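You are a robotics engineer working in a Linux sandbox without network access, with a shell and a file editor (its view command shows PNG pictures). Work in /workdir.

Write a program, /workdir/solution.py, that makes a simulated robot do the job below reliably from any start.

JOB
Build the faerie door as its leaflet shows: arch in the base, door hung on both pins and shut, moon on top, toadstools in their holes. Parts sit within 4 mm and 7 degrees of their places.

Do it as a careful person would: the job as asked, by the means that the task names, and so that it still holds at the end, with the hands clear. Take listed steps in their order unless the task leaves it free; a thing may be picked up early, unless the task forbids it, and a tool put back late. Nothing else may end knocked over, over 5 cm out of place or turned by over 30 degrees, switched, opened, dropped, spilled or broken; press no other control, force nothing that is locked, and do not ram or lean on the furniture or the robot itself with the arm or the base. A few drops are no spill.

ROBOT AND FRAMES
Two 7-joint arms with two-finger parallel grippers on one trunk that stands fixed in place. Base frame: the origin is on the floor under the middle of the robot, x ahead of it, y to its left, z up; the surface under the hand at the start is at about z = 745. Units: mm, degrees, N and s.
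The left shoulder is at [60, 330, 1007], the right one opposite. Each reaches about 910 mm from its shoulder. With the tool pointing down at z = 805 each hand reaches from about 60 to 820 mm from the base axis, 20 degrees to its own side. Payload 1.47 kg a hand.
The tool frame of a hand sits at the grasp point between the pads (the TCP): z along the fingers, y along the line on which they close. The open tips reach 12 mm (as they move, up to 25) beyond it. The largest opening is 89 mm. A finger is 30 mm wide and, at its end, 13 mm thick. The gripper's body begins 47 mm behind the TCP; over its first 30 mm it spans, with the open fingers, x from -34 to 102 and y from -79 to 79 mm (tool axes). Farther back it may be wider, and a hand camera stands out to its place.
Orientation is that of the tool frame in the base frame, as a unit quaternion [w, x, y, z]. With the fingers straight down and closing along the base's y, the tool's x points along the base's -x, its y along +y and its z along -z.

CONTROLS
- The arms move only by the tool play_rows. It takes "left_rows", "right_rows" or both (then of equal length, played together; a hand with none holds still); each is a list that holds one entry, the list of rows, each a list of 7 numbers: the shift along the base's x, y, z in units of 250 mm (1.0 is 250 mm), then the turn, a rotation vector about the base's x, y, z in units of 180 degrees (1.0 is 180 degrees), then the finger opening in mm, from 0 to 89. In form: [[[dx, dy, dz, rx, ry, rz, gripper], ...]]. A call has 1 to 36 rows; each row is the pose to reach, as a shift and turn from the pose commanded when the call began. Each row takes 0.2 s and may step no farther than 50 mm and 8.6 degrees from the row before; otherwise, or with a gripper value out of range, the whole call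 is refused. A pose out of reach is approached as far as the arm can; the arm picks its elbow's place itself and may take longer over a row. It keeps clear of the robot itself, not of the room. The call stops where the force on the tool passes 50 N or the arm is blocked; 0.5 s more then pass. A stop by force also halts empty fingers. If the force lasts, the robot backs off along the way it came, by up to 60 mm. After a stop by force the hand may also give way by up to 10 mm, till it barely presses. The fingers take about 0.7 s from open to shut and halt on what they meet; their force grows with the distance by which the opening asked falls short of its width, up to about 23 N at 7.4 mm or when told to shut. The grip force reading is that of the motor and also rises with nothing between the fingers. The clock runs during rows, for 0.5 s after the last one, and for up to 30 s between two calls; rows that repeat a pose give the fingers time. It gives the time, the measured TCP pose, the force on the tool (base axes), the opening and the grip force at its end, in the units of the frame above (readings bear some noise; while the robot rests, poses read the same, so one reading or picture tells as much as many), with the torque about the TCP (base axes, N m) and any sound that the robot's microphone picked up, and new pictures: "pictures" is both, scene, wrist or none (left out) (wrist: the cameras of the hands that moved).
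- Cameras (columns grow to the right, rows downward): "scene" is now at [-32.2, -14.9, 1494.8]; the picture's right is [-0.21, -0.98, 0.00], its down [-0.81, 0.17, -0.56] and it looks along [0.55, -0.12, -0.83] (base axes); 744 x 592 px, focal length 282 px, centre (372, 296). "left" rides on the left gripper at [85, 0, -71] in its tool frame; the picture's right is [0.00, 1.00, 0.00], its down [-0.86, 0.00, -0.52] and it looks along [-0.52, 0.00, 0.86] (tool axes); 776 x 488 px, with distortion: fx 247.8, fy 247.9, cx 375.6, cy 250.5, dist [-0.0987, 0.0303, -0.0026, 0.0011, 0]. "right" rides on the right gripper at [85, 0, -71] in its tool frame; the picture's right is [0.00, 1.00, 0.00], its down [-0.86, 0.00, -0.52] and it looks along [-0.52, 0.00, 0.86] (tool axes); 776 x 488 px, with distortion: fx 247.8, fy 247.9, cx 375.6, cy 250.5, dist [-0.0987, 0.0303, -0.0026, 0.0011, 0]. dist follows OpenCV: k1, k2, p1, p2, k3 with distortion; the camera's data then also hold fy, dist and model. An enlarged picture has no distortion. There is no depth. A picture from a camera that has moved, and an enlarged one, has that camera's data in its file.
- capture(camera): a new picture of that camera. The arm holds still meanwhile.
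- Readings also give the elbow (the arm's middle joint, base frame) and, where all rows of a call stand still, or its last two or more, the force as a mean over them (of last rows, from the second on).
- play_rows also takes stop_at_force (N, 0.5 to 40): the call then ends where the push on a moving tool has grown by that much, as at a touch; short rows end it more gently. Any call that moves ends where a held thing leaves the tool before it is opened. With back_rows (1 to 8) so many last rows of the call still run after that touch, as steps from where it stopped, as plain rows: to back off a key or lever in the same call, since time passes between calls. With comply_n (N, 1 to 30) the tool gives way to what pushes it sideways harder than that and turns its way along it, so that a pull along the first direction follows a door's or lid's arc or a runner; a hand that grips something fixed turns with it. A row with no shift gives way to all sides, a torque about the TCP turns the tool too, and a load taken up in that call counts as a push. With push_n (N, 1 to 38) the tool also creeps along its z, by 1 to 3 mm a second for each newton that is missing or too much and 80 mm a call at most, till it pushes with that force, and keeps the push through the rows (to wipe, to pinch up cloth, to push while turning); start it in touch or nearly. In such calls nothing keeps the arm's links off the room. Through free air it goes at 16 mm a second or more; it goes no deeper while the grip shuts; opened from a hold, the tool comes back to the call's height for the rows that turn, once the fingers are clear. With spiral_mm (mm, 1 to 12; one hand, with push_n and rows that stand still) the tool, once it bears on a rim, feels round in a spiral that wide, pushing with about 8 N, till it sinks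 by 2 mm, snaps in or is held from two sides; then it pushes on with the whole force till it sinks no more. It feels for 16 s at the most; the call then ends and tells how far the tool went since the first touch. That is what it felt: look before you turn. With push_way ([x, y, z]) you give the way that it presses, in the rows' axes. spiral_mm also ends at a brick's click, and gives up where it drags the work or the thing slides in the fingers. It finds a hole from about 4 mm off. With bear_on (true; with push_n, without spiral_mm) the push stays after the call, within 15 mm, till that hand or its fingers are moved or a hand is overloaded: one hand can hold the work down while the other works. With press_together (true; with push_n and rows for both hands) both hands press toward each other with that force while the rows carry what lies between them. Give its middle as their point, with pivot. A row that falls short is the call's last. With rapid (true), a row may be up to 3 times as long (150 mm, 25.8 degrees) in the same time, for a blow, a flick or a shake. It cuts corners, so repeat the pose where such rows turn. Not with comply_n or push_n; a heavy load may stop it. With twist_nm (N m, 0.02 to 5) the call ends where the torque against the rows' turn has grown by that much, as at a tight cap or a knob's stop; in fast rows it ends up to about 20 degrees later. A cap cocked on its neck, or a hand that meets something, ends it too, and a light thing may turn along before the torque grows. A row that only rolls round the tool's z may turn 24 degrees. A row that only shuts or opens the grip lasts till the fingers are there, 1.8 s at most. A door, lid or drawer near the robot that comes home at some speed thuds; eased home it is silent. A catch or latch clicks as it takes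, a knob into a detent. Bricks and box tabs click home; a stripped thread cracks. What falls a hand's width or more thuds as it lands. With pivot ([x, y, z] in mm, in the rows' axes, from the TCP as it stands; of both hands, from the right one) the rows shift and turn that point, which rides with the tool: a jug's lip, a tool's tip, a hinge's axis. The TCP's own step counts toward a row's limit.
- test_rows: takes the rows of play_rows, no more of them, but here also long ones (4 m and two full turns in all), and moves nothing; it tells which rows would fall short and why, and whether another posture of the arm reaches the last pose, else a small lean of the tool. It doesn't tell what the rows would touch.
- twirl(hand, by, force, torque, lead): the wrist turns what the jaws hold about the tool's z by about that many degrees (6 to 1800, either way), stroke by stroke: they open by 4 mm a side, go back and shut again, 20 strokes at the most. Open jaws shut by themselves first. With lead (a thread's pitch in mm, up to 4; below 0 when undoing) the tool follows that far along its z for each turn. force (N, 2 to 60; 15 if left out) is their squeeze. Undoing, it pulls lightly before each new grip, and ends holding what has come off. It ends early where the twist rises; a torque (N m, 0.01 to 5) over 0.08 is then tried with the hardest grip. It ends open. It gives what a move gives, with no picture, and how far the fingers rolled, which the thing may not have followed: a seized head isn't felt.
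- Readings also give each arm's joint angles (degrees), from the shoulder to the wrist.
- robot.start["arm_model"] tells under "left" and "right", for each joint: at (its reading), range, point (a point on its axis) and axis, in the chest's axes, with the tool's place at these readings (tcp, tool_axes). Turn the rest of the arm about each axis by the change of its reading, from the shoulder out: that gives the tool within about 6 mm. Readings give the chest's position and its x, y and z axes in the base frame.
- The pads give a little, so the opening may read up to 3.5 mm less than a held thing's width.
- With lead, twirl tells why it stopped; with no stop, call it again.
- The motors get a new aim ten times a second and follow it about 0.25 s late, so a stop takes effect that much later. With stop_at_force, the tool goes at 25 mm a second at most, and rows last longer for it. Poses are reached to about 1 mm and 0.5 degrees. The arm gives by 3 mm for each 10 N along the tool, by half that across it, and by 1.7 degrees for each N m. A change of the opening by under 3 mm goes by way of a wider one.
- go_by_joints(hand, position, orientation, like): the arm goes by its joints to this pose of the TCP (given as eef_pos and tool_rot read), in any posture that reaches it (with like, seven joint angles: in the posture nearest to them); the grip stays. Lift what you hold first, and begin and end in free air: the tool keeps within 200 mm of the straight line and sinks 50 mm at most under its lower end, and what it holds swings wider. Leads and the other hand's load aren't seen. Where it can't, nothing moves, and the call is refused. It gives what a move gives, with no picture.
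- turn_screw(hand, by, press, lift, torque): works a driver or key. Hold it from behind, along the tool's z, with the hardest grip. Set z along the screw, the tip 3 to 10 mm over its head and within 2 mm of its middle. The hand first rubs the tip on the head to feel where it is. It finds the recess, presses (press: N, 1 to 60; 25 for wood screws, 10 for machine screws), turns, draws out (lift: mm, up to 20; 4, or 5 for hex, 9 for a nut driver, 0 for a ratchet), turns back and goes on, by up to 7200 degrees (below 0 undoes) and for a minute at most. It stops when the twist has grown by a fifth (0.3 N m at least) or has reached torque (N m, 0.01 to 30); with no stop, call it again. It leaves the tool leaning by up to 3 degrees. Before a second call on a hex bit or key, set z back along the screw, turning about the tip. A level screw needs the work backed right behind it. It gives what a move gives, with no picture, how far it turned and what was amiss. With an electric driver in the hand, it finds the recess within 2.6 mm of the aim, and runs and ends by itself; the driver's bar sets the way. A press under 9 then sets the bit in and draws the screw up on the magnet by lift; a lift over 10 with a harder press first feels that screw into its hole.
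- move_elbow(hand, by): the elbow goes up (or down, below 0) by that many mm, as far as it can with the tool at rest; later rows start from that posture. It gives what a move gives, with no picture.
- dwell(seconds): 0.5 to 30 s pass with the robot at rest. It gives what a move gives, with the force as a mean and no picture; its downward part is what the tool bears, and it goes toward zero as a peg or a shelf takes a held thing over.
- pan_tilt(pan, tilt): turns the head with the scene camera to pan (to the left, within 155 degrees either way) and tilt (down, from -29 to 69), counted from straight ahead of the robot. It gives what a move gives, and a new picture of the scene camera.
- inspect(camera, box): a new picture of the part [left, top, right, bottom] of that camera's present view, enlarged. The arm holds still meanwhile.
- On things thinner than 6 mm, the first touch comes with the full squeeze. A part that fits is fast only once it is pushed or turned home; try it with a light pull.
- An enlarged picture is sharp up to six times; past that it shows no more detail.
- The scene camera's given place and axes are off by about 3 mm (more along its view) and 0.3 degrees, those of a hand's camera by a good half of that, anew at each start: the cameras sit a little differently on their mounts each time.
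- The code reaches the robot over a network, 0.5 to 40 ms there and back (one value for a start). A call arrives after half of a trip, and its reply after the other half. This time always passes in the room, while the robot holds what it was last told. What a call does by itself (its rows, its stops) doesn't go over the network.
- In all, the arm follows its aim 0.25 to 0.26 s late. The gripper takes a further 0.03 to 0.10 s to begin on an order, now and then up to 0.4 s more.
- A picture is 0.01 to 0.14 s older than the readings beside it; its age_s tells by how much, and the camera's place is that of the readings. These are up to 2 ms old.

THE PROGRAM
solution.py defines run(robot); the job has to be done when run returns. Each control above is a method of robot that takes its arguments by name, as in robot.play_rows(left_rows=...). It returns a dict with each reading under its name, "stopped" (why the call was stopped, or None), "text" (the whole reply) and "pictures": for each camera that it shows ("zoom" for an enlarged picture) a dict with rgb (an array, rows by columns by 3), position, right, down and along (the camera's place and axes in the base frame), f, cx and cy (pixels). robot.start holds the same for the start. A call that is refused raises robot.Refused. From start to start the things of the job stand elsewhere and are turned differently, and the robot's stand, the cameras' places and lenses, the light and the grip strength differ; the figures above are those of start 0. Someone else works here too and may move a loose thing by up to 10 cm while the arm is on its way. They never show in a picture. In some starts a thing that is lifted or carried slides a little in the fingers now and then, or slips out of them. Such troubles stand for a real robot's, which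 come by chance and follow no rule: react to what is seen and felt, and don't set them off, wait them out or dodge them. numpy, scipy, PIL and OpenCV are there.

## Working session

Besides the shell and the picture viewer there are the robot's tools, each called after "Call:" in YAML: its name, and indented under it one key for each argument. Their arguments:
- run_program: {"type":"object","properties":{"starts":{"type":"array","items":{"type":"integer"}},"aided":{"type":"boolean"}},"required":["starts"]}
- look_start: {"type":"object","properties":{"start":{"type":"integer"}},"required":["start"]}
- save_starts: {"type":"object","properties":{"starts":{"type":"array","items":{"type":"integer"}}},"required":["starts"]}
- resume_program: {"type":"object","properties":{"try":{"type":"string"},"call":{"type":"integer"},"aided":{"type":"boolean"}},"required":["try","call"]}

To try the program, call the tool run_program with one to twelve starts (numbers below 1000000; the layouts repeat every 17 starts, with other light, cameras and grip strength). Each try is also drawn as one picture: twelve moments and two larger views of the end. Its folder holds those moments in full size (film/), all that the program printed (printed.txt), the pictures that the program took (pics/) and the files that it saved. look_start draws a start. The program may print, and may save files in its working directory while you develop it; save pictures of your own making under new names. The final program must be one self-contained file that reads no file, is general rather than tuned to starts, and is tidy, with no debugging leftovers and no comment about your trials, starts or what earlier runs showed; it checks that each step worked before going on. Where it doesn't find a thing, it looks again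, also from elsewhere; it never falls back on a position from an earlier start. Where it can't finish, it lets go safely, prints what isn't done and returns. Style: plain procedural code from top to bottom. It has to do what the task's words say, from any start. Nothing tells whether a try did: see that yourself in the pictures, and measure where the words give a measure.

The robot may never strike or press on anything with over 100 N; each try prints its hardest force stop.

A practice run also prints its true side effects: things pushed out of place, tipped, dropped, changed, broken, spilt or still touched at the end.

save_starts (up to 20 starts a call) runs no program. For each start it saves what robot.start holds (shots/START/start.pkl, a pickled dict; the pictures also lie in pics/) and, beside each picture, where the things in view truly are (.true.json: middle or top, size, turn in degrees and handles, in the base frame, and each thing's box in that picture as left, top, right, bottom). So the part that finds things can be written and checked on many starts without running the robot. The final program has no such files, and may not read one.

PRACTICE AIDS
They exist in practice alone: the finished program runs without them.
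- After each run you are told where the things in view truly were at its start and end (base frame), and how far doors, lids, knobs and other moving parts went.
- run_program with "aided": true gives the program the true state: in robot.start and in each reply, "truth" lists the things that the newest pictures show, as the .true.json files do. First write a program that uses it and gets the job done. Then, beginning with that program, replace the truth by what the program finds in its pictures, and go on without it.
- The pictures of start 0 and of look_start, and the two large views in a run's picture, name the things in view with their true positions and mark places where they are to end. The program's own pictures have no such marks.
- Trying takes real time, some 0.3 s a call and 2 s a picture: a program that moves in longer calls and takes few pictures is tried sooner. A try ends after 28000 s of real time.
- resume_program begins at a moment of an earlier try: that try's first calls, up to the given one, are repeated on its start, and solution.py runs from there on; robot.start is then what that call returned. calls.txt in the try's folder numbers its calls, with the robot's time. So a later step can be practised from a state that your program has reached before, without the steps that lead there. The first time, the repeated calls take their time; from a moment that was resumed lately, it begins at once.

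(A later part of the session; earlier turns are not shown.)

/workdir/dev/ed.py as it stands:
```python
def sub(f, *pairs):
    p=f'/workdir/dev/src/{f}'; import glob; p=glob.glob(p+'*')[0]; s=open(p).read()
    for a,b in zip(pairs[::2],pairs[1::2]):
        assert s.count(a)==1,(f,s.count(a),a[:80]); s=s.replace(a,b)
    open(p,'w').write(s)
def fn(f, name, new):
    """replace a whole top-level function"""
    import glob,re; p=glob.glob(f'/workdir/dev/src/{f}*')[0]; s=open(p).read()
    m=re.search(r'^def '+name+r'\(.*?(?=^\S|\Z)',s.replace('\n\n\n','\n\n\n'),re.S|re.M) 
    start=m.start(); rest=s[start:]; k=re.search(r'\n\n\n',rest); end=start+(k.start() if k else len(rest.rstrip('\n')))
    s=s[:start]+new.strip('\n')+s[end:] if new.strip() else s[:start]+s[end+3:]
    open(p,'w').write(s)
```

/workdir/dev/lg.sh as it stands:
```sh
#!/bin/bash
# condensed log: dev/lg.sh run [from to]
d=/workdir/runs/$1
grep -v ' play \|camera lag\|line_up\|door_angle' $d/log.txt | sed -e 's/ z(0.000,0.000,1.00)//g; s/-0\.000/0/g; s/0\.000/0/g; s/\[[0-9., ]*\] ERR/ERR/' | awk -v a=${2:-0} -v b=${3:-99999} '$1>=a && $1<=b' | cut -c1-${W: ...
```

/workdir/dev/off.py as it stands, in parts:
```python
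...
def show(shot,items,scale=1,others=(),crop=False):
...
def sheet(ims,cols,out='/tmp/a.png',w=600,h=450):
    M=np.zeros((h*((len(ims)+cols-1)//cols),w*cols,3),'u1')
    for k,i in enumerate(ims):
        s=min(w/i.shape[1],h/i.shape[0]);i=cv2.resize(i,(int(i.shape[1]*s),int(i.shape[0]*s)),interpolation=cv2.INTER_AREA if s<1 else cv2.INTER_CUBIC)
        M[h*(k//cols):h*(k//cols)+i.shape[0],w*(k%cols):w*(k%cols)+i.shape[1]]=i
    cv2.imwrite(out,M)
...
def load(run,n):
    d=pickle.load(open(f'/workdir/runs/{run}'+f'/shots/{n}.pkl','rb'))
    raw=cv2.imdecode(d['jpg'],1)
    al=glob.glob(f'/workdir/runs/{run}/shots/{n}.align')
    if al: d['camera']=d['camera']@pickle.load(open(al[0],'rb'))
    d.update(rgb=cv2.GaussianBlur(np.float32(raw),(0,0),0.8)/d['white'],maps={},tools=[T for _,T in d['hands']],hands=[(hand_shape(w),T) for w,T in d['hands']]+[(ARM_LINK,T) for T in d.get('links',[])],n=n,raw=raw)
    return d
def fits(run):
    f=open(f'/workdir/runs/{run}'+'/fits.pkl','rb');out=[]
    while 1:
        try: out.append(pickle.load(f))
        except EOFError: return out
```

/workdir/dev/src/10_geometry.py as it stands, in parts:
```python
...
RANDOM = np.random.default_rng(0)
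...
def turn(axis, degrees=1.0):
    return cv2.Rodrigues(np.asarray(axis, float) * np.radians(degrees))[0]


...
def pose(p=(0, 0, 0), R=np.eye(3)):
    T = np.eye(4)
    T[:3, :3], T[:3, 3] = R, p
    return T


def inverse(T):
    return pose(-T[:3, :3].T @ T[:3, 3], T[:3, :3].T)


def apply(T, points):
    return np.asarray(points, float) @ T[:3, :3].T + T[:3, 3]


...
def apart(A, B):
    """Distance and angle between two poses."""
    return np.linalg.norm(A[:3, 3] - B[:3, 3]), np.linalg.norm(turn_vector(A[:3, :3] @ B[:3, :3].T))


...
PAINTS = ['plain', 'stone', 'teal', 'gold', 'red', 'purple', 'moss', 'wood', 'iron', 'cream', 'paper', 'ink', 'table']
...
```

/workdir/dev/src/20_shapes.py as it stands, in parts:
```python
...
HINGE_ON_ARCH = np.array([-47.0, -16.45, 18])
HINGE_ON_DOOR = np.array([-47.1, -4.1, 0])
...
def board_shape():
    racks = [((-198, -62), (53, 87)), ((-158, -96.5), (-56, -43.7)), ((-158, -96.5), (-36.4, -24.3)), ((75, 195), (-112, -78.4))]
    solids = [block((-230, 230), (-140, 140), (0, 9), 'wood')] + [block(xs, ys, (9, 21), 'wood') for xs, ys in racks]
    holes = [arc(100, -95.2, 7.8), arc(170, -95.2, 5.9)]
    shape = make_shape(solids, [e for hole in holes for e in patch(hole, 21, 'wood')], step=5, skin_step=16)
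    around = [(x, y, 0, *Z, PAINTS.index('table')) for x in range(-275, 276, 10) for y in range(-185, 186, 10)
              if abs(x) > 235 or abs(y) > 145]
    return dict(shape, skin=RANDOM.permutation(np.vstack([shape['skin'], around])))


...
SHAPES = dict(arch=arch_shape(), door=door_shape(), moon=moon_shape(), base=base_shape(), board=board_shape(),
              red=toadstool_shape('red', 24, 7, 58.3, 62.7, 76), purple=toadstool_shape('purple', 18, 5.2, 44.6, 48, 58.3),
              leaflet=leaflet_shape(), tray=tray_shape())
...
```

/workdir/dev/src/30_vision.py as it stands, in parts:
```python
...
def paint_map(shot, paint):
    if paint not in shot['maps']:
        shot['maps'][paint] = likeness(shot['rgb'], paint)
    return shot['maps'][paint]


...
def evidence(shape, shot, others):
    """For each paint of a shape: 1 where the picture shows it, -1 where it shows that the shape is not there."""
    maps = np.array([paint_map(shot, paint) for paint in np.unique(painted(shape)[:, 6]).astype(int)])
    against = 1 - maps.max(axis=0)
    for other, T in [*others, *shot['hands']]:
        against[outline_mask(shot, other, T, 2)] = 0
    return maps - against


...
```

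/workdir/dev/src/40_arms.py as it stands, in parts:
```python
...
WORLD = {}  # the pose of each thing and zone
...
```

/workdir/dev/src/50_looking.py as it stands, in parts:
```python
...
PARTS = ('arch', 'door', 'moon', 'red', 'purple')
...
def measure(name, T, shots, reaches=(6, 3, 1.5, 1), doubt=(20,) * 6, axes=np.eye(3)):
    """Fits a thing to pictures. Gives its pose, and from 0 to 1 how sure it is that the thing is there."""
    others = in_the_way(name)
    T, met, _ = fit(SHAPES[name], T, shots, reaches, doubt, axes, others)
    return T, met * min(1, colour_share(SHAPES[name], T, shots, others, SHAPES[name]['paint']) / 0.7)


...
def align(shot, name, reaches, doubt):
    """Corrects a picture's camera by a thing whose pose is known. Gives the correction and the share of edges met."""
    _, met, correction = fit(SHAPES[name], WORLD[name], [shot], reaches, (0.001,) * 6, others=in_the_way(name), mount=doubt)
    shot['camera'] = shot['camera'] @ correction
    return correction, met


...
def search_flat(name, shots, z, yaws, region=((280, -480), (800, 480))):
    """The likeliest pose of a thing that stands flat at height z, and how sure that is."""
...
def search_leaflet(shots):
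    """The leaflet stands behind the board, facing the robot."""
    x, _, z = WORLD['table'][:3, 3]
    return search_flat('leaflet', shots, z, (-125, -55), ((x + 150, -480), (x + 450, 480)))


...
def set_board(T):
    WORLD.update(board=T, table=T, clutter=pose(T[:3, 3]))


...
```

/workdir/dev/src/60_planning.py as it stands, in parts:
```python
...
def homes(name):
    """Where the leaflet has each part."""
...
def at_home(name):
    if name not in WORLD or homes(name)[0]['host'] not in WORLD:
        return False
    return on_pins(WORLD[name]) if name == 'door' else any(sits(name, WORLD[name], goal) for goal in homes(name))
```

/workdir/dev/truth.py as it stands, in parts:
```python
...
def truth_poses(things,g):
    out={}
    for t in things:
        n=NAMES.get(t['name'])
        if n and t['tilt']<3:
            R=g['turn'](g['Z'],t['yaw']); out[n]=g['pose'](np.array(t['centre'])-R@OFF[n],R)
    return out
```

```bash
cd /workdir && ls runs | cut -d_ -f1 | sort | uniq -c | tr '\n' ' '; cat dev/truth.py; cat > /tmp/t.py <<'E'
exec(open('/workdir/dev/off.py').read())
ims=[]
for n in (1,10,11):
    s=load('018_start17',n);T=pose((421,-131,745),turn(Z,-98.3))
    ims.append(show(s,[(SHAPES['board'],T)],1))
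    ims.append((np.dstack([paint_map(s,PAINTS.index(p)) for p in ('table','moss','wood')])*255).astype('u1'))
sheet(ims,2,w=700,h=480)
E
python3 /tmp/t.py
```

```text
      1 002       1 003       1 004       2 005       3 006       3 007       1 009       1 010       1 011       1 012       2 013       4 014       1 015       8 016       8 017       8 018 import numpy as np
NAMES={'mossy base':'base','stone arch':'arch','teal faerie door':'door','gold moon topper':'moon','red toadstool':'red','purple toadstool':'purple','faerie door project board':'board','door leaflet':'leaflet','laundry tray':'tray'}
OFF=dict(base=(0,0,14),arch=(0,-5,81),door=(-8,-5,56.5),moon=(0,0,18),red=(0,0,38),purple=(0,0,29),board=(0,0,10.5),leaflet=(0,0,132.5),tray=(0,0,27.5))
def truth_poses(things,g):
    out={}
    for t in things:
        n=NAMES.get(t['name'])
        if n and t['tilt']<3:
            R=g['turn'](g['Z'],t['yaw']); out[n]=g['pose'](np.array(t['centre'])-R@OFF[n],R)
    return out
```

View /tmp/a.png

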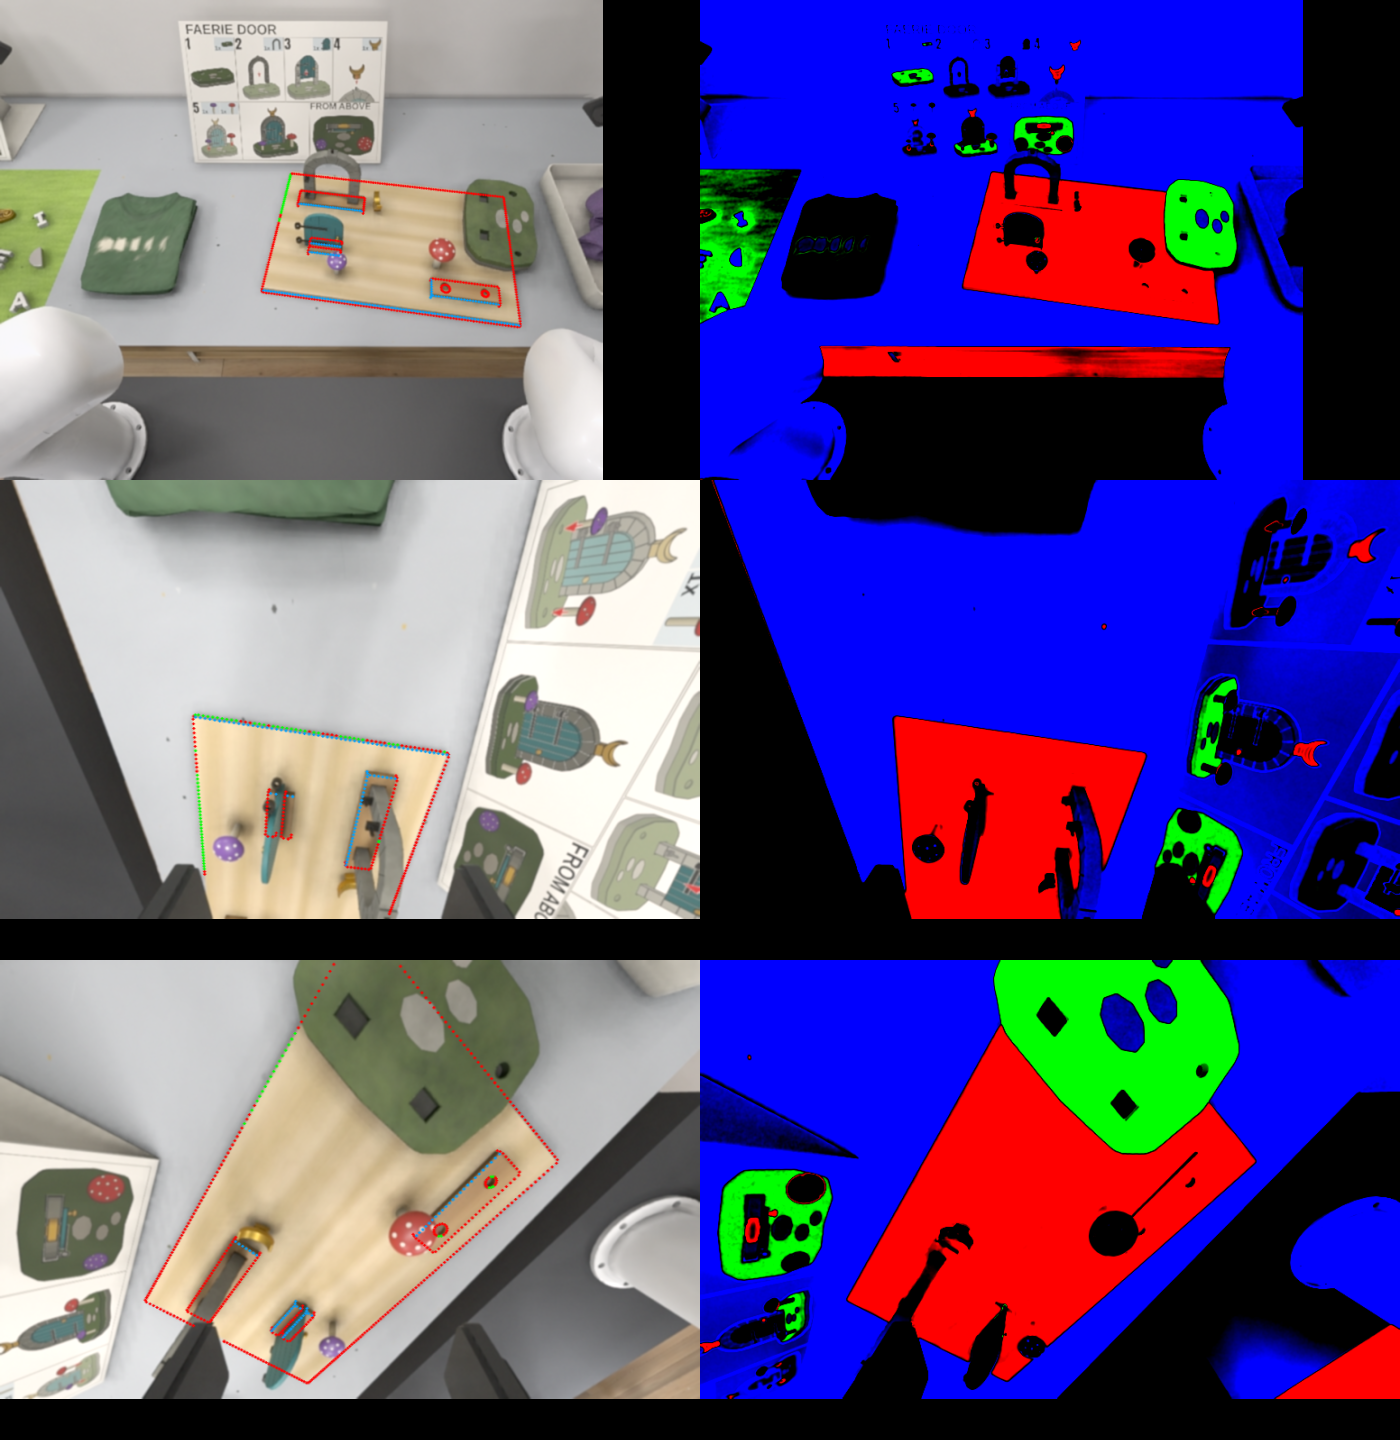

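```bash
cd /workdir && W=190 dev/lg.sh 018_start21 | sed -n '/fit_part arch/,/fit_part door/p' | cut -c1-190 | head -70; echo; W=170 dev/lg.sh 018_start19 | sed -n '/unfinished/,$p' | grep -v "measure base" | head -40
```

```text
 37   94s  fit_part arch 
 37   94s   locate arch 
 42  102s    measure arch [#14,#15] <537.1,184.2,754.8 yaw-89.7 z(-0.003,0.004,1.00)> sure 0.72 moved [0.3 0.7] 
 42  102s    measure arch [#14,#15] <537.1,184.2,754.8 yaw90.3 z(-0.003,0.004,1.00)> sure 0.63 moved [0.3 0.7] 
 42  104s    plan_move arch -> [left,grasp(0, 0, 0)c5<0.0,0.0,141.7 yaw180.0 z(0,0,-1.00)>,goal(base<0.0,32.0,13.7 yaw0.0>)] (1.5s)
 42  104s   next_move arch -> [arch,left,grasp(0, 0, 0)c5<0.0,0.0,141.7 yaw180.0 z(0,0,-1.00)>,goal(base<0.0,32.0,13.7 yaw0.0>)] (1.5s)
 42  104s   take left arch grasp(0, 0, 0)c5<0.0,0.0,141.7 yaw180.0 z(0,0,-1.00)> 
 44  108s    measure arch [#16] <537.0,182.8,754.8 yaw-89.7 z(-0.003,0.004,1.00)> sure 0.75 moved [1.4 0. ] 
 51  116s   put left goal(base<0.0,32.0,13.7 yaw0.0>) 
 54  132s    measure base [#17] <560.6,-50.8,754.0 yaw-8.2> sure 0.91 moved [1.7 0.1] 
 54  132s    measure base [#17] <560.6,-50.8,754.0 yaw-8.2> sure 0.91 moved [1.7 0.1] 
 57  136s     hold arch #18 [0.81, 0.79] shift [ 0.8 -0.1 -0. ] turn [-0.3  0.2 -0.1] [0.66, 0.66, 0.14] 
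 60  139s    lower left goal(base<0.0,32.0,13.7 yaw0.0>) False 
 64  146s     hold arch #21 [0.79, 0.78] shift [ 0.   0.3 -0.2] turn [-0.2  0.  -0.1] [0.65, 0.65, 0.13, 0.15] 
 64  146s    lower -> True
 64  146s    let_go left 
 66  148s   locate arch 
 70  155s    measure base [#24,#25] <560.4,-50.5,754.0 yaw-8.3> sure 0.67 moved [0.3 0.1] 
 70  155s    measure base [#24,#25] <560.4,-50.5,754.0 yaw-8.3> sure 0.67 moved [0.3 0.1] 
 70  155s    measure arch [#24,#25] <566.6,-18.8,771.3 yaw-8.1 z(0.002,-0.004,1.00)> sure 0.53 moved [3.7 0.3] 
 70  155s    measure arch [#24,#25] <566.6,-18.8,771.2 yaw171.9 z(0.002,-0.003,1.00)> sure 0.53 moved [3.7 0.3] 
 70  155s    plan_move arch -> [right,grasp(0, 0, 0)c5<0.0,0.0,141.7 yaw180.0 z(0,0,-1.00)>,goal(base<0.0,32.0,13.7 yaw0.0>)] (0.1s)
 70  155s   next_move arch -> [arch,right,grasp(0, 0, 0)c5<0.0,0.0,141.7 yaw180.0 z(0,0,-1.00)>,goal(base<0.0,32.0,13.7 yaw0.0>)] (0.1s)
 70  155s   take right arch grasp(0, 0, 0)c5<0.0,0.0,141.7 yaw180.0 z(0,0,-1.00)> 
 74  161s    measure arch [#26] <564.9,-17.6,771.3 yaw-8.1 z(0.002,-0.003,1.00)> sure 0.61 moved [2. 0.] 
 80  168s   put right goal(base<0.0,32.0,13.7 yaw0.0>) 
 81  169s    measure base [#27] <560.3,-50.1,754.0 yaw-8.6> sure 0.93 moved [0.5 0.3] 
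 81  169s    measure base [#27] <560.3,-50.1,754.0 yaw-8.6> sure 0.93 moved [0.5 0.3] 
 84  173s     hold arch #28 [0.77, 0.58] shift [-0.6  0.1  3.3] turn [-0.  -0.5 -0. ] [0.74, 0.74, 0.17] 
 88  177s     hold arch #31 [0.79, 0.57] shift [ 0.1 -0.1  0. ] turn [ 0. -0.  0.] [0.74, 0.74, 0.16] 
 91  182s    lower right goal(base<0.0,32.0,13.7 yaw0.0>) False 
 93  184s     measure base [#34] <560.5,-49.8,754.0 yaw-8.6> sure 0.93 moved [0.4 0. ] 
 93  184s     measure base [#34] <560.5,-49.8,754.0 yaw-8.6> sure 0.93 moved [0.4 0. ] 
 96  188s     hold arch #35 [0.75, 0.62] shift [-0.2  0.2  0. ] turn [-0.1  0.  -0. ] [0.73, 0.73, 0.16] 
 96  188s    lower -> False
 98  192s    measure base [#38] <560.6,-50.1,754.0 yaw-8.5> sure 0.92 moved [0.4 0. ] 
 98  192s    measure base [#38] <560.6,-50.1,754.0 yaw-8.5> sure 0.92 moved [0.4 0. ] 
101  195s     hold arch #39 [0.79, 0.57] shift [-0.1 -0.2 -0.1] turn [0.1 0.  0. ] [0.74, 0.74, 0.16] 
104  199s    lower right goal(base<0.0,32.0,13.7 yaw0.0>) True 
107  228s     measure base [#42] <560.6,-50.1,753.9 yaw-8.7> sure 0.92 moved [0.1 0.2] 
107  228s     measure base [#42] <560.6,-50.1,753.9 yaw-8.7> sure 0.92 moved [0.1 0.2] 
110  230s     hold arch #43 [0.77, 0.65] shift [ 0.8  1.1 -0.2] turn [-0.5  0.3 -0.2] [0.71, 0.71, 0.16] 
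110  230s    lower -> True
110  230s    let_go right 
112  234s   locate arch 
116  241s    measure base [#46,#47] <560.5,-50.1,754.0 yaw-8.7> sure 0.83 moved [0.2 0. ] 
116  241s    measure base [#46,#47] <560.5,-50.1,754.0 yaw-8.7> sure 0.83 moved [0.2 0. ] 
116  241s    measure arch [#46,#47] <565.6,-18.5,767.5 yaw-9.2 z(0,0.001,1.00)> sure 0.72 moved [0.6 0.7] 
116  241s    measure arch [#46,#47] <565.6,-18.5,767.4 yaw170.8 z(0,0.001,1.00)> sure 0.65 moved [0.6 0.7] 
116  241s  fit_part -> True
116  241s  fit_part door 

236  391s  unfinished 
242  402s   measure arch [#95,#96,#97] <524.4,-286.3,767.4 yaw-96.2 z(0.002,0.003,1.00)> sure 0.71 moved [0.6 0.3] 
242  402s   measure door [#95,#96,#97] <512.5,-282.2,786.3 yaw-97.3 z(0.007,-0.024,1.00)> sure 0.60 moved [2.6 1.5] 
242  402s   measure moon [#95,#96,#97] <524.9,-286.0,920.2 yaw-96.3 z(0.010,0.007,1.00)> sure 0.55 moved [0.7 0.5] 
242  402s   measure red [#95,#96,#97] <463.0,-347.6,766.3 yaw163.8 z(-0.057,0.002,1.00)> sure 0.57 moved [4.1 3.2] 
242  402s   measure purple [#95,#96,#97] <473.7,-206.5,766.1 yaw-135.1 z(-0.009,0.015,1.00)> sure 0.57 moved [1.4 1.6] 
242  402s  unfinished -> [door]
242  402s  fit_part door 
242  402s   locate door 
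247  411s    measure arch [#98,#99] <524.5,-286.6,767.4 yaw-96.4 z(0.004,-0.001,1.00)> sure 0.67 moved [0.3 0.3] 
247  411s    measure arch [#98,#99] <524.5,-286.6,767.4 yaw-96.4 z(0.004,-0.001,1.00)> sure 0.67 moved [0.3 0.3] 
247  411s    measure door [#98,#99] <512.4,-283.9,784.3 yaw-96.7 z(0.001,-0.029,1.00)> sure 0.62 moved [2.6 0.7] 
247  411s    measure door [#98,#99] <512.5,-284.4,784.1 yaw83.5 z(0.002,-0.021,1.00)> sure 0.52 moved [3.1 0.8] 
247  411s  fit_part -> True
247  411s  unfinished 
253  423s   measure arch [#100,#101,#102] <524.9,-286.2,766.9 yaw-96.3 z(0,0.002,1.00)> sure 0.70 moved [0.6 0.4] 
253  423s   measure door [#100,#101,#102] <513.0,-282.0,785.7 yaw-97.2 z(0.004,-0.026,1.00)> sure 0.64 moved [2.4 0.6] 
253  423s   measure moon [#100,#101,#102] <525.2,-285.8,919.7 yaw-96.4 z(0.009,0.006,1.00)> sure 0.56 moved [0.6 0.1] 
253  423s   measure red [#100,#101,#102] <463.1,-347.3,765.9 yaw163.8 z(-0.053,-0.003,1.00)> sure 0.58 moved [0.5 0.4] 
253  423s   measure purple [#100,#101,#102] <475.2,-206.9,766.0 yaw-135.0 z(-0.032,0.026,1.00)> sure 0.60 moved [1.6 1.5] 
253  423s  unfinished -> [door]
253  423s  fit_part door 
253  423s   locate door 
258  433s    measure arch [#103,#104] <524.7,-286.4,766.9 yaw-96.4 z(0.002,-0.003,1.00)> sure 0.68 moved [0.3 0.4] 
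258  433s    measure arch [#103,#104] <524.7,-286.4,766.9 yaw-96.4 z(0.002,-0.003,1.00)> sure 0.68 moved [0.3 0.4] 
258  433s    measure door [#103,#104] <512.5,-283.7,783.8 yaw-96.6 z(-0.002,-0.033,1.00)> sure 0.66 moved [2.6 0.8] 
258  434s    measure door [#103,#104] <512.4,-283.9,784.2 yaw83.4 z(0.002,-0.026,1.00)> sure 0.54 moved [2.4 0.6] 
258  434s  fit_part -> True
258  434s  unfinished 
264  449s   measure arch [#105,#106,#107] <524.2,-286.6,766.9 yaw-96.1 z(0.004,0.003,1.00)> sure 0.67 moved [0.6 0.4] 
264  449s   measure door [#105,#106,#107] <512.8,-281.7,786.3 yaw-97.4 z(0.004,-0.023,1.00)> sure 0.65 moved [3.2 1. ] 
264  450s   measure moon [#105,#106,#107] <524.7,-286.1,919.8 yaw-96.0 z(0.011,0.003,1.00)> sure 0.52 moved [0.6 0.4] 
264  450s   measure red [#105,#106,#107] <463.2,-348.2,766.0 yaw163.8 z(-0.058,0.013,1.00)> sure 0.60 moved [0.9 1. ] 
264  450s   measure purple [#105,#106,#107] <475.9,-206.6,766.2 yaw-135.0 z(-0.052,0.025,1.00)> sure 0.60 moved [0.7 1.2] 
264  450s  unfinished -> [door]
264  450s  fit_part door 
264  450s   locate door 
270  464s    measure arch [#108,#109] <524.5,-286.5,766.9 yaw-96.2 z(0,-0.001,1.00)> sure 0.65 moved [0.3 0.3] 
270  464s    measure arch [#108,#109] <524.5,-286.5,766.9 yaw-96.2 z(0,-0.001,1.00)> sure 0.65 moved [0.3 0.3] 
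270  464s    measure door [#108,#109] <512.4,-284.2,783.9 yaw-96.4 z(-0.005,-0.022,1.00)> sure 0.73 moved [3.6 1. ] 
```

```bash
cd /workdir && cat > dev/boardtest.py <<'E'
import sys,glob,os;A=sys.argv[1:];sys.argv=['x']
exec(open('/workdir/dev/off.py').read());__name__='x'
exec(''.join(open(f).read() for f in sorted(glob.glob('/workdir/dev/src/[4-7]*.py'))))
import json
def TR(s):
    th=sum([json.load(open(f'/workdir/shots/{s}/pics/000_{c}.true.json'))['things'] for c in ('scene','left','right')],[])
    return truth_poses(th,globals())
bad=0
for run in sorted(os.listdir('runs')):
    if run<'012' or not os.path.exists(f'runs/{run}/shots/1.pkl'): continue
    s=load(run,1)
    if s['cam']!='scene': continue
    t=TR(int(run.split('start')[1])%17);out=[]
    for k in range(int(A[0])):
        WORLD.clear();WORLD.update(table=pose((480,-40,745)))
        r={}
        r['base']=search_flat('base',[s],754,(-180,180));WORLD['base']=r['base'][0]
        r['board']=search_flat('board',[s],745,(-175,-5));set_board(r['board'][0])
        r['leaflet']=search_leaflet([s])
        out.append({n:(*apart(T,t[n]),q) for n,(T,q) in r.items() if n in t and T is not None})
    print(run,*[f"{n} {max(o[n][0] for o in out):.0f}mm {max(o[n][1] for o in out):.1f}d q{min(o[n][2] for o in out):.2f} |" for n in out[0]])
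E
python3 dev/boardtest.py 5 > /tmp/old.txt; cat /tmp/old.txt
```

```text
016_start1 base 2mm 0.1d q0.75 | board 4mm 0.6d q0.36 |
016_start11 base 6mm 0.0d q0.68 | board 9mm 0.4d q0.44 |
016_start14 base 10mm 0.5d q0.65 | board 10mm 0.2d q0.36 | leaflet 14mm 0.5d q0.42 |
016_start15 base 3mm 0.0d q0.76 | board 7mm 0.0d q0.49 | leaflet 2mm 0.3d q0.40 |
016_start16 base 1mm 0.1d q0.74 | board 6mm 0.4d q0.35 | leaflet 2mm 0.2d q0.39 |
016_start5 base 6mm 0.6d q0.75 | board 10mm 0.6d q0.38 | leaflet 6mm 0.1d q0.36 |
016_start6 base 8mm 0.4d q0.65 | board 5mm 0.1d q0.29 |
016_start7 base 6mm 0.2d q0.70 | board 330mm 24.0d q0.01 |
017_start0 base 11mm 0.1d q0.53 | board 8mm 0.3d q0.42 | leaflet 6mm 0.1d q0.32 |
017_start10 base 6mm 0.5d q0.74 | board 28mm 0.6d q0.16 |
017_start12 base 6mm 0.4d q0.74 | board 13mm 0.6d q0.39 |
017_start13 base 3mm 0.1d q0.76 | board 1mm 0.1d q0.38 | leaflet 7mm 0.2d q0.40 |
017_start2 base 2mm 0.3d q0.64 | board 144mm 6.9d q0.07 | leaflet 4mm 0.4d q0.36 |
017_start4 base 4mm 0.5d q0.74 | board 7mm 0.1d q0.45 |
017_start8 base 3mm 0.4d q0.73 | board 6mm 0.4d q0.36 |
017_start9 base 9mm 0.8d q0.53 | board 6mm 0.9d q0.38 | leaflet 10mm 0.7d q0.32 |
018_start17 base 5mm 0.1d q0.70 | board 71mm 0.5d q0.34 | leaflet 6mm 0.3d q0.36 |
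018_start18 base 7mm 0.0d q0.64 | board 6mm 0.7d q0.37 |
018_start19 base 5mm 0.2d q0.76 | board 10mm 0.2d q0.38 | leaflet 3mm 0.7d q0.38 |
018_start20 base 4mm 0.2d q0.66 | board 4mm 0.6d q0.51 |
018_start21 base 5mm 0.4d q0.74 | board 6mm 0.1d q0.47 |
018_start22 base 6mm 0.8d q0.78 | board 10mm 3.8d q0.09 | leaflet 6mm 0.1d q0.37 |
018_start23 base 5mm 0.3d q0.74 | board 15mm 0.0d q0.22 |
018_start24 base 6mm 0.6d q0.73 | board 4mm 0.1d q0.73 |
```

```bash
cd /workdir && cat > /tmp/e.py <<'E'
exec(open('/workdir/dev/ed.py').read())
sub('30',"""    against = 1 - maps.max(axis=0)
""","""    if 'backdrop' in shape:  # the board and the table round it: any other colour may be a thing that stands on them
        return maps - maps[::-1]
    against = 1 - maps.max(axis=0)
""")
sub('20',"return dict(shape, skin=RANDOM.permutation(np.vstack([shape['skin'], around])))","return dict(shape, skin=RANDOM.permutation(np.vstack([shape['skin'], around])), backdrop=True)")
E
python3 /tmp/e.py; python3 dev/boardtest.py 8 | cut -d'|' -f2 | tr '\n' ';'
```

```text
 board 4mm 0.6d q0.36 ; board 9mm 0.1d q0.47 ; board 10mm 0.2d q0.36 ; board 7mm 0.0d q0.49 ; board 6mm 0.4d q0.37 ; board 10mm 0.6d q0.38 ; board 5mm 0.1d q0.34 ; board 9mm 0.3d q0.53 ; board 8mm 0.3d q0.42 ; board 7mm 0.3d q0.43 ; board 13mm 0.6d q0.38 ; board 1mm 0.1d q0.38 ; board 7mm 0.3d q0.38 ; board 7mm 0.1d q0.45 ; board 6mm 0.4d q0.36 ; board 9mm 0.2d q0.40 ; board 9mm 0.5d q0.45 ; board 6mm 0.7d q0.37 ; board 10mm 0.2d q0.38 ; board 4mm 0.6d q0.51 ; board 6mm 0.1d q0.46 ; board 5mm 0.6d q0.54 ; board 10mm 0.0d q0.40 ; board 8mm 0.1d q0.54 ;
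```

```bash
cd /workdir && cat > dev/seattest.py <<'E'
import sys,glob,os;A=sys.argv[1:];sys.argv=['x']
exec(open('/workdir/dev/off.py').read());__name__='x'
exec(''.join(open(f).read() for f in sorted(glob.glob('/workdir/dev/src/[4-7]*.py'))))
def err(name,T):
    if name=='door':
        rings=np.outer((22,72),Z);e=apply(inverse(WORLD['arch'])@T,HINGE_ON_DOOR+rings)-HINGE_ON_ARCH-rings
        return e[np.linalg.norm(e,axis=1).argmax()]
    g=homes(name)[0];return (inverse(WORLD[g['host']])@T)[:3,3]-g['seat'][:3,3]
res=[]
for run in sorted(os.listdir('runs')):
    if run[:3] not in A: continue
    seen=set()
    for name,T,ns,W in fits(run):
        if name not in PARTS or len(ns) not in (2,3) or (name,tuple(ns)) in seen or name not in W: continue
        WORLD.clear();WORLD.update(W)
        if not at_home(name): continue
        shots=[load(run,n) for n in ns]
        if any(s['held'] or s['cam']=='scene' for s in shots) or len({s['cam'] for s in shots})>1: continue
        host=homes(name)[0]['host']
        if name=='arch' and any(n=='door' and m==ns for n,_,m,_ in fits(run)): continue
        if name=='arch' and any(n=='moon' and m==ns for n,_,m,_ in fits(run)): continue
        if name in('red','purple','moon') and len(ns)==3: pass
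        seen.add((name,tuple(ns)))
        T0,s0=measure(name,W[name],shots,(6,3,1.5,1));e0=err(name,T0)
        ms=[align(s,host,(3,1.5,1),0.5)[1] for s in shots]
        T1,s1=measure(name,W[name],shots,(6,3,1.5,1));e1=err(name,T1)
        res.append((name,len(ns),e0,e1,s0,s1))
        if max(np.linalg.norm(e0),np.linalg.norm(e1))>2.3: print(run,name,ns,e0.round(1),round(s0,2),'->',e1.round(1),round(s1,2),np.round(ms,2))
for n in PARTS:
    for k in (2,3):
        r=[x for x in res if x[0]==n and x[1]==k]
        if r: print(n,k,len(r),'rms old',np.sqrt(np.mean([x[2]**2 for x in r],0)),'new',np.sqrt(np.mean([x[3]**2 for x in r],0)),'mean new',np.mean([x[3] for x in r],0),'sure',np.mean([x[4:] for x in r],0))
E
python3 dev/seattest.py 016 017 018
```

```text
016_start1 door [39, 40] [ 0.7 -2.7  0.1] 0.58 -> [ 0.5 -1.7 -0.3] 0.6 [0.3  0.38]
016_start1 door [41, 42] [-0.7  2.6  1.9] 0.68 -> [-0.5 -1.1  0.4] 0.71 [0.73 0.24]
016_start11 door [36, 37] [ 1.1 -2.1  0.3] 0.72 -> [-0.2  1.6  0.7] 0.71 [0.33 0.7 ]
016_start11 door [38, 39] [ 0.2  3.3 -0.1] 0.71 -> [ 0.2  1.2 -0.9] 0.71 [0.74 0.28]
016_start11 red [78, 79, 80] [-2.  -0.3 -1.2] 0.71 -> [-2.5  0.3 -1.1] 0.75 [0.63 0.6  0.75]
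016_start11 purple [78, 79, 80] [ 3.4 -1.5 -0.2] 0.67 -> [ 2.5 -1.2 -0.6] 0.71 [0.64 0.6  0.75]
016_start11 red [83, 84, 85] [-3.8 -1.  -1. ] 0.5 -> [-2.  -0.8 -1.2] 0.68 [0.61 0.6  0.84]
016_start11 red [88, 89, 90] [-3.3 -0.  -1.4] 0.72 -> [-2.9  0.3 -1. ] 0.75 [0.62 0.62 0.77]
016_start11 purple [88, 89, 90] [ 2.2 -1.1 -0.6] 0.68 -> [ 2.  -1.  -0.6] 0.7 [0.62 0.62 0.77]
016_start14 door [38, 39] [0.4 3.7 0.3] 0.71 -> [ 0.3  1.5 -1.4] 0.68 [0.23 0.57]
016_start14 red [86, 87, 88] [ 0.1  2.  -1. ] 0.78 -> [ 0.9  4.  -0.3] 0.73 [0.59 0.67 0.6 ]
016_start15 door [37, 38] [-0.3 -2.5 -1.4] 0.74 -> [0.1 1.6 0.4] 0.65 [0.23 0.61]
016_start15 door [39, 40] [0.  4.  0.7] 0.73 -> [ 0.2  2.4 -0.3] 0.75 [0.59 0.23]
016_start15 door [78, 79, 80] [-1.7  0.1  1.9] 0.57 -> [-1.6 -0.   1.6] 0.57 [0.64 0.66 0.64]
016_start15 purple [78, 79, 80] [ 4.   1.5 -0.4] 0.64 -> [ 3.9  1.2 -0.5] 0.65 [0.69 0.51 0.74]
016_start15 purple [83, 84, 85] [ 4.3  0.5 -0.5] 0.62 -> [ 4.5  1.7 -0.7] 0.62 [0.77 0.69 0.52]
016_start15 door [88, 89, 90] [-1.6  0.2  3.1] 0.54 -> [-1.3 -0.4  2. ] 0.54 [0.66 0.64 0.65]
016_start15 purple [88, 89, 90] [ 4.1  0.5 -0.5] 0.57 -> [ 4.4  1.4 -0.6] 0.63 [0.69 0.51 0.76]
016_start16 door [52, 53] [-0.1 -5.8 -6.2] 0.32 -> [-0.1 -7.5 -5.4] 0.49 [0.04 0.21]
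016_start16 door [69, 70] [ 0.4 -2.4 -0.8] 0.67 -> [-0.4 -1.7  2.2] 0.66 [0.26 0.7 ]
016_start16 door [71, 72] [0.1 2.6 1.2] 0.83 -> [0.4 1.1 0.1] 0.85 [0.7  0.27]
016_start16 red [101, 102] [-2.  -0.6 -1.2] 0.81 -> [-0.6  0.  -1.5] 0.88 [0.92 0.73]
016_start16 red [115, 116, 117] [-2.6 -2.1  0. ] 0.52 -> [-1.7 -2.2 -0.6] 0.63 [0.59 0.53 0.85]
016_start16 red [122, 123] [-1.6 -1.5 -0.8] 0.78 -> [-0.5 -0.1 -1.4] 0.86 [0.73 0.94]
016_start16 door [124, 125, 126] [-1.3 -0.7  1.8] 0.57 -> [-0.7 -0.6  0.9] 0.66 [0.68 0.64 0.68]
016_start16 red [124, 125, 126] [-1.8 -1.8 -0. ] 0.62 -> [-1.4 -1.6 -0.5] 0.63 [0.6  0.54 0.83]
016_start5 door [36, 37] [-0.1 -2.7  0.3] 0.72 -> [-0.1 -1.8  0. ] 0.78 [0.23 0.24]
016_start5 door [38, 39] [ 0.8  4.7 -0.3] 0.7 -> [ 1.   2.6 -1.3] 0.62 [0.14 0.55]
016_start5 purple [139, 140, 141] [0.7 3.  0.4] 0.64 -> [0.3 1.7 0.2] 0.66 [0.68 0.6  0.66]
016_start6 door [39, 40] [ 0.2 -3.  -0.2] 0.72 -> [-0.3 -1.4 -0. ] 0.68 [0.12 0.54]
016_start6 door [41, 42] [-1.   4.1  1.9] 0.61 -> [-0.5  2.5  2.9] 0.55 [0.21 0.18]
016_start6 red [95, 96, 97] [-1.8  0.5 -1. ] 0.74 -> [-2.2  0.5 -1.2] 0.79 [0.62 0.58 0.72]
016_start6 purple [95, 96, 97] [-0.   1.8 -0.1] 0.67 -> [ 2.8  1.  -0.6] 0.71 [0.62 0.58 0.72]
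016_start7 door [38, 39] [ 0.8 -2.4 -0.3] 0.73 -> [ 0.2 -1.  -0.1] 0.58 [0.19 0.54]
016_start7 door [40, 41] [0.7 3.4 0.7] 0.78 -> [ 0.4  1.  -0.3] 0.77 [0.76 0.28]
016_start7 red [64, 65] [ 2.7  1.3 -1.3] 0.88 -> [ 1.5  0.8 -1.4] 0.92 [0.83 0.89]
017_start8 door [70, 71] [-1.4  1.9  0.4] 0.61 -> [-0.8  0.6  0.2] 0.73 [0.75 0.82]
017_start9 door [78, 79] [-1.2  1.8  0.9] 0.77 -> [-1.2  1.4 -0.3] 0.84 [0.61 0.66]
018_start18 red [94, 95, 96] [-2.   1.8 -0.9] 0.56 -> [-2.1  2.  -0.9] 0.55 [0.66 0.61 0.66]
018_start19 door [95, 96, 97] [-2.4  1.2  2.3] 0.6 -> [-2.3  1.1  2. ] 0.63 [0.68 0.74 0.73]
018_start19 red [95, 96, 97] [ 0.   3.9 -0.1] 0.57 -> [ 0.1  3.6 -0.3] 0.59 [0.57 0.41 0.6 ]
018_start19 purple [95, 96, 97] [ 2.1  1.9 -0.3] 0.6 -> [ 1.7  2.  -0.4] 0.63 [0.57 0.4  0.6 ]
018_start19 door [100, 101, 102] [-2.4  1.2  2.3] 0.65 -> [-2.3  1.   1.9] 0.67 [0.69 0.74 0.71]
018_start19 red [100, 101, 102] [-0.2  3.3 -0.5] 0.58 -> [-0.1  3.8 -0.3] 0.58 [0.58 0.41 0.61]
018_start19 purple [100, 101, 102] [ 1.3  2.5 -0.3] 0.61 -> [ 1.3  2.6 -0.4] 0.62 [0.58 0.41 0.61]
018_start19 door [105, 106, 107] [-3.3  1.8  2.7] 0.65 -> [-2.6  1.3  2.2] 0.68 [0.7  0.74 0.72]
018_start19 red [105, 106, 107] [ 1.   3.8 -0.4] 0.59 -> [-0.   3.5 -0.4] 0.57 [0.58 0.44 0.61]
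018_start19 purple [105, 106, 107] [ 0.7  3.4 -0.1] 0.6 -> [ 1.1  3.1 -0.3] 0.61 [0.58 0.44 0.61]
018_start20 red [84, 85, 86] [ 1.   0.2 -0.1] 0.55 -> [2.5 2.7 0.6] 0.55 [0.59 0.69 0.54]
018_start20 purple [84, 85, 86] [ 0.2  2.2 -0.5] 0.63 -> [-0.2  3.4 -0.7] 0.57 [0.59 0.69 0.54]
018_start20 door [89, 90, 91] [-2.1  0.4 -0.3] 0.51 -> [-2.6  0.7 -0. ] 0.6 [0.77 0.76 0.72]
018_start20 red [89, 90, 91] [2.5 2.7 0.5] 0.57 -> [2.6 3.  0.5] 0.56 [0.59 0.7  0.58]
018_start20 purple [89, 90, 91] [ 1.4  0.8 -1.7] 0.59 -> [ 0.1  2.3 -0.6] 0.58 [0.6  0.71 0.58]
018_start20 door [94, 95, 96] [-1.5  1.1 -1. ] 0.54 -> [-5.1  1.3  1.5] 0.44 [0.79 0.75 0.74]
018_start20 red [94, 95, 96] [ 1.3 -0.1  0.1] 0.55 -> [2.6 2.6 0.7] 0.56 [0.59 0.68 0.55]
018_start20 purple [94, 95, 96] [-0.   2.4 -0.2] 0.63 -> [-0.1  2.9 -0.7] 0.56 [0.59 0.68 0.55]
018_start21 arch [24, 25] [1.5 0.3 3.6] 0.53 -> [0.2 0.  0.9] 0.66 [0.87 0.86]
018_start21 red [103, 104, 105] [-4.5  0.5 -0.6] 0.7 -> [-4.1  0.2 -1.1] 0.7 [0.56 0.62 0.79]
018_start21 purple [103, 104, 105] [-0.4  2.7 -0.3] 0.78 -> [-0.3  2.6 -0.7] 0.8 [0.56 0.63 0.81]
018_start22 red [84, 85, 86] [-2.   1.1 -0.9] 0.58 -> [-1.9  0.9 -0.9] 0.58 [0.66 0.61 0.69]
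018_start22 purple [84, 85, 86] [-0.2  2.3 -0. ] 0.68 -> [-0.3  2.3 -0.1] 0.68 [0.67 0.61 0.69]
018_start23 purple [95, 96, 97] [ 2.   0.4 -0.3] 0.71 -> [ 2.9  1.  -0.3] 0.74 [0.63 0.71 0.87]
018_start24 red [81, 82] [ 2.5 -0.4 -0.3] 0.93 -> [ 1.5 -0.2 -0.8] 0.92 [0.76 0.91]
arch 2 25 rms old [0.63 0.44 0.88] new [0.47 0.42 0.53] mean new [-0.08 -0.19 -0.2 ] sure [0.74 0.75]
door 2 57 rms old [0.63 1.97 1.1 ] new [0.52 1.45 1.  ] mean new [-0.25  0.15  0.17] sure [0.7  0.73]
door 3 25 rms old [1.47 0.67 1.41] new [1.67 0.57 1.03] mean new [-0.88  0.16  0.67] sure [0.59 0.62]
moon 2 15 rms old [0.33 0.62 0.59] new [0.33 0.39 0.27] mean new [ 0.05 -0.07 -0.11] sure [0.69 0.7 ]
moon 3 25 rms old [0.52 0.39 0.56] new [0.51 0.4  0.41] mean new [-0.06  0.05 -0.31] sure [0.6  0.64]
red 2 19 rms old [1.2  0.65 1.11] new [0.87 0.37 1.23] mean new [-0.34  0.   -1.2 ] sure [0.81 0.85]
red 3 25 rms old [1.88 1.64 0.75] new [1.77 1.92 0.93] mean new [-0.63  0.9  -0.7 ] sure [0.62 0.64]
purple 2 18 rms old [0.61 0.83 0.55] new [0.54 0.65 0.52] mean new [ 0.13  0.1  -0.47] sure [0.83 0.87]
purple 3 25 rms old [1.85 1.75 0.54] new [1.95 1.75 0.57] mean new [ 1.14  1.25 -0.5 ] sure [0.67 0.69]
```

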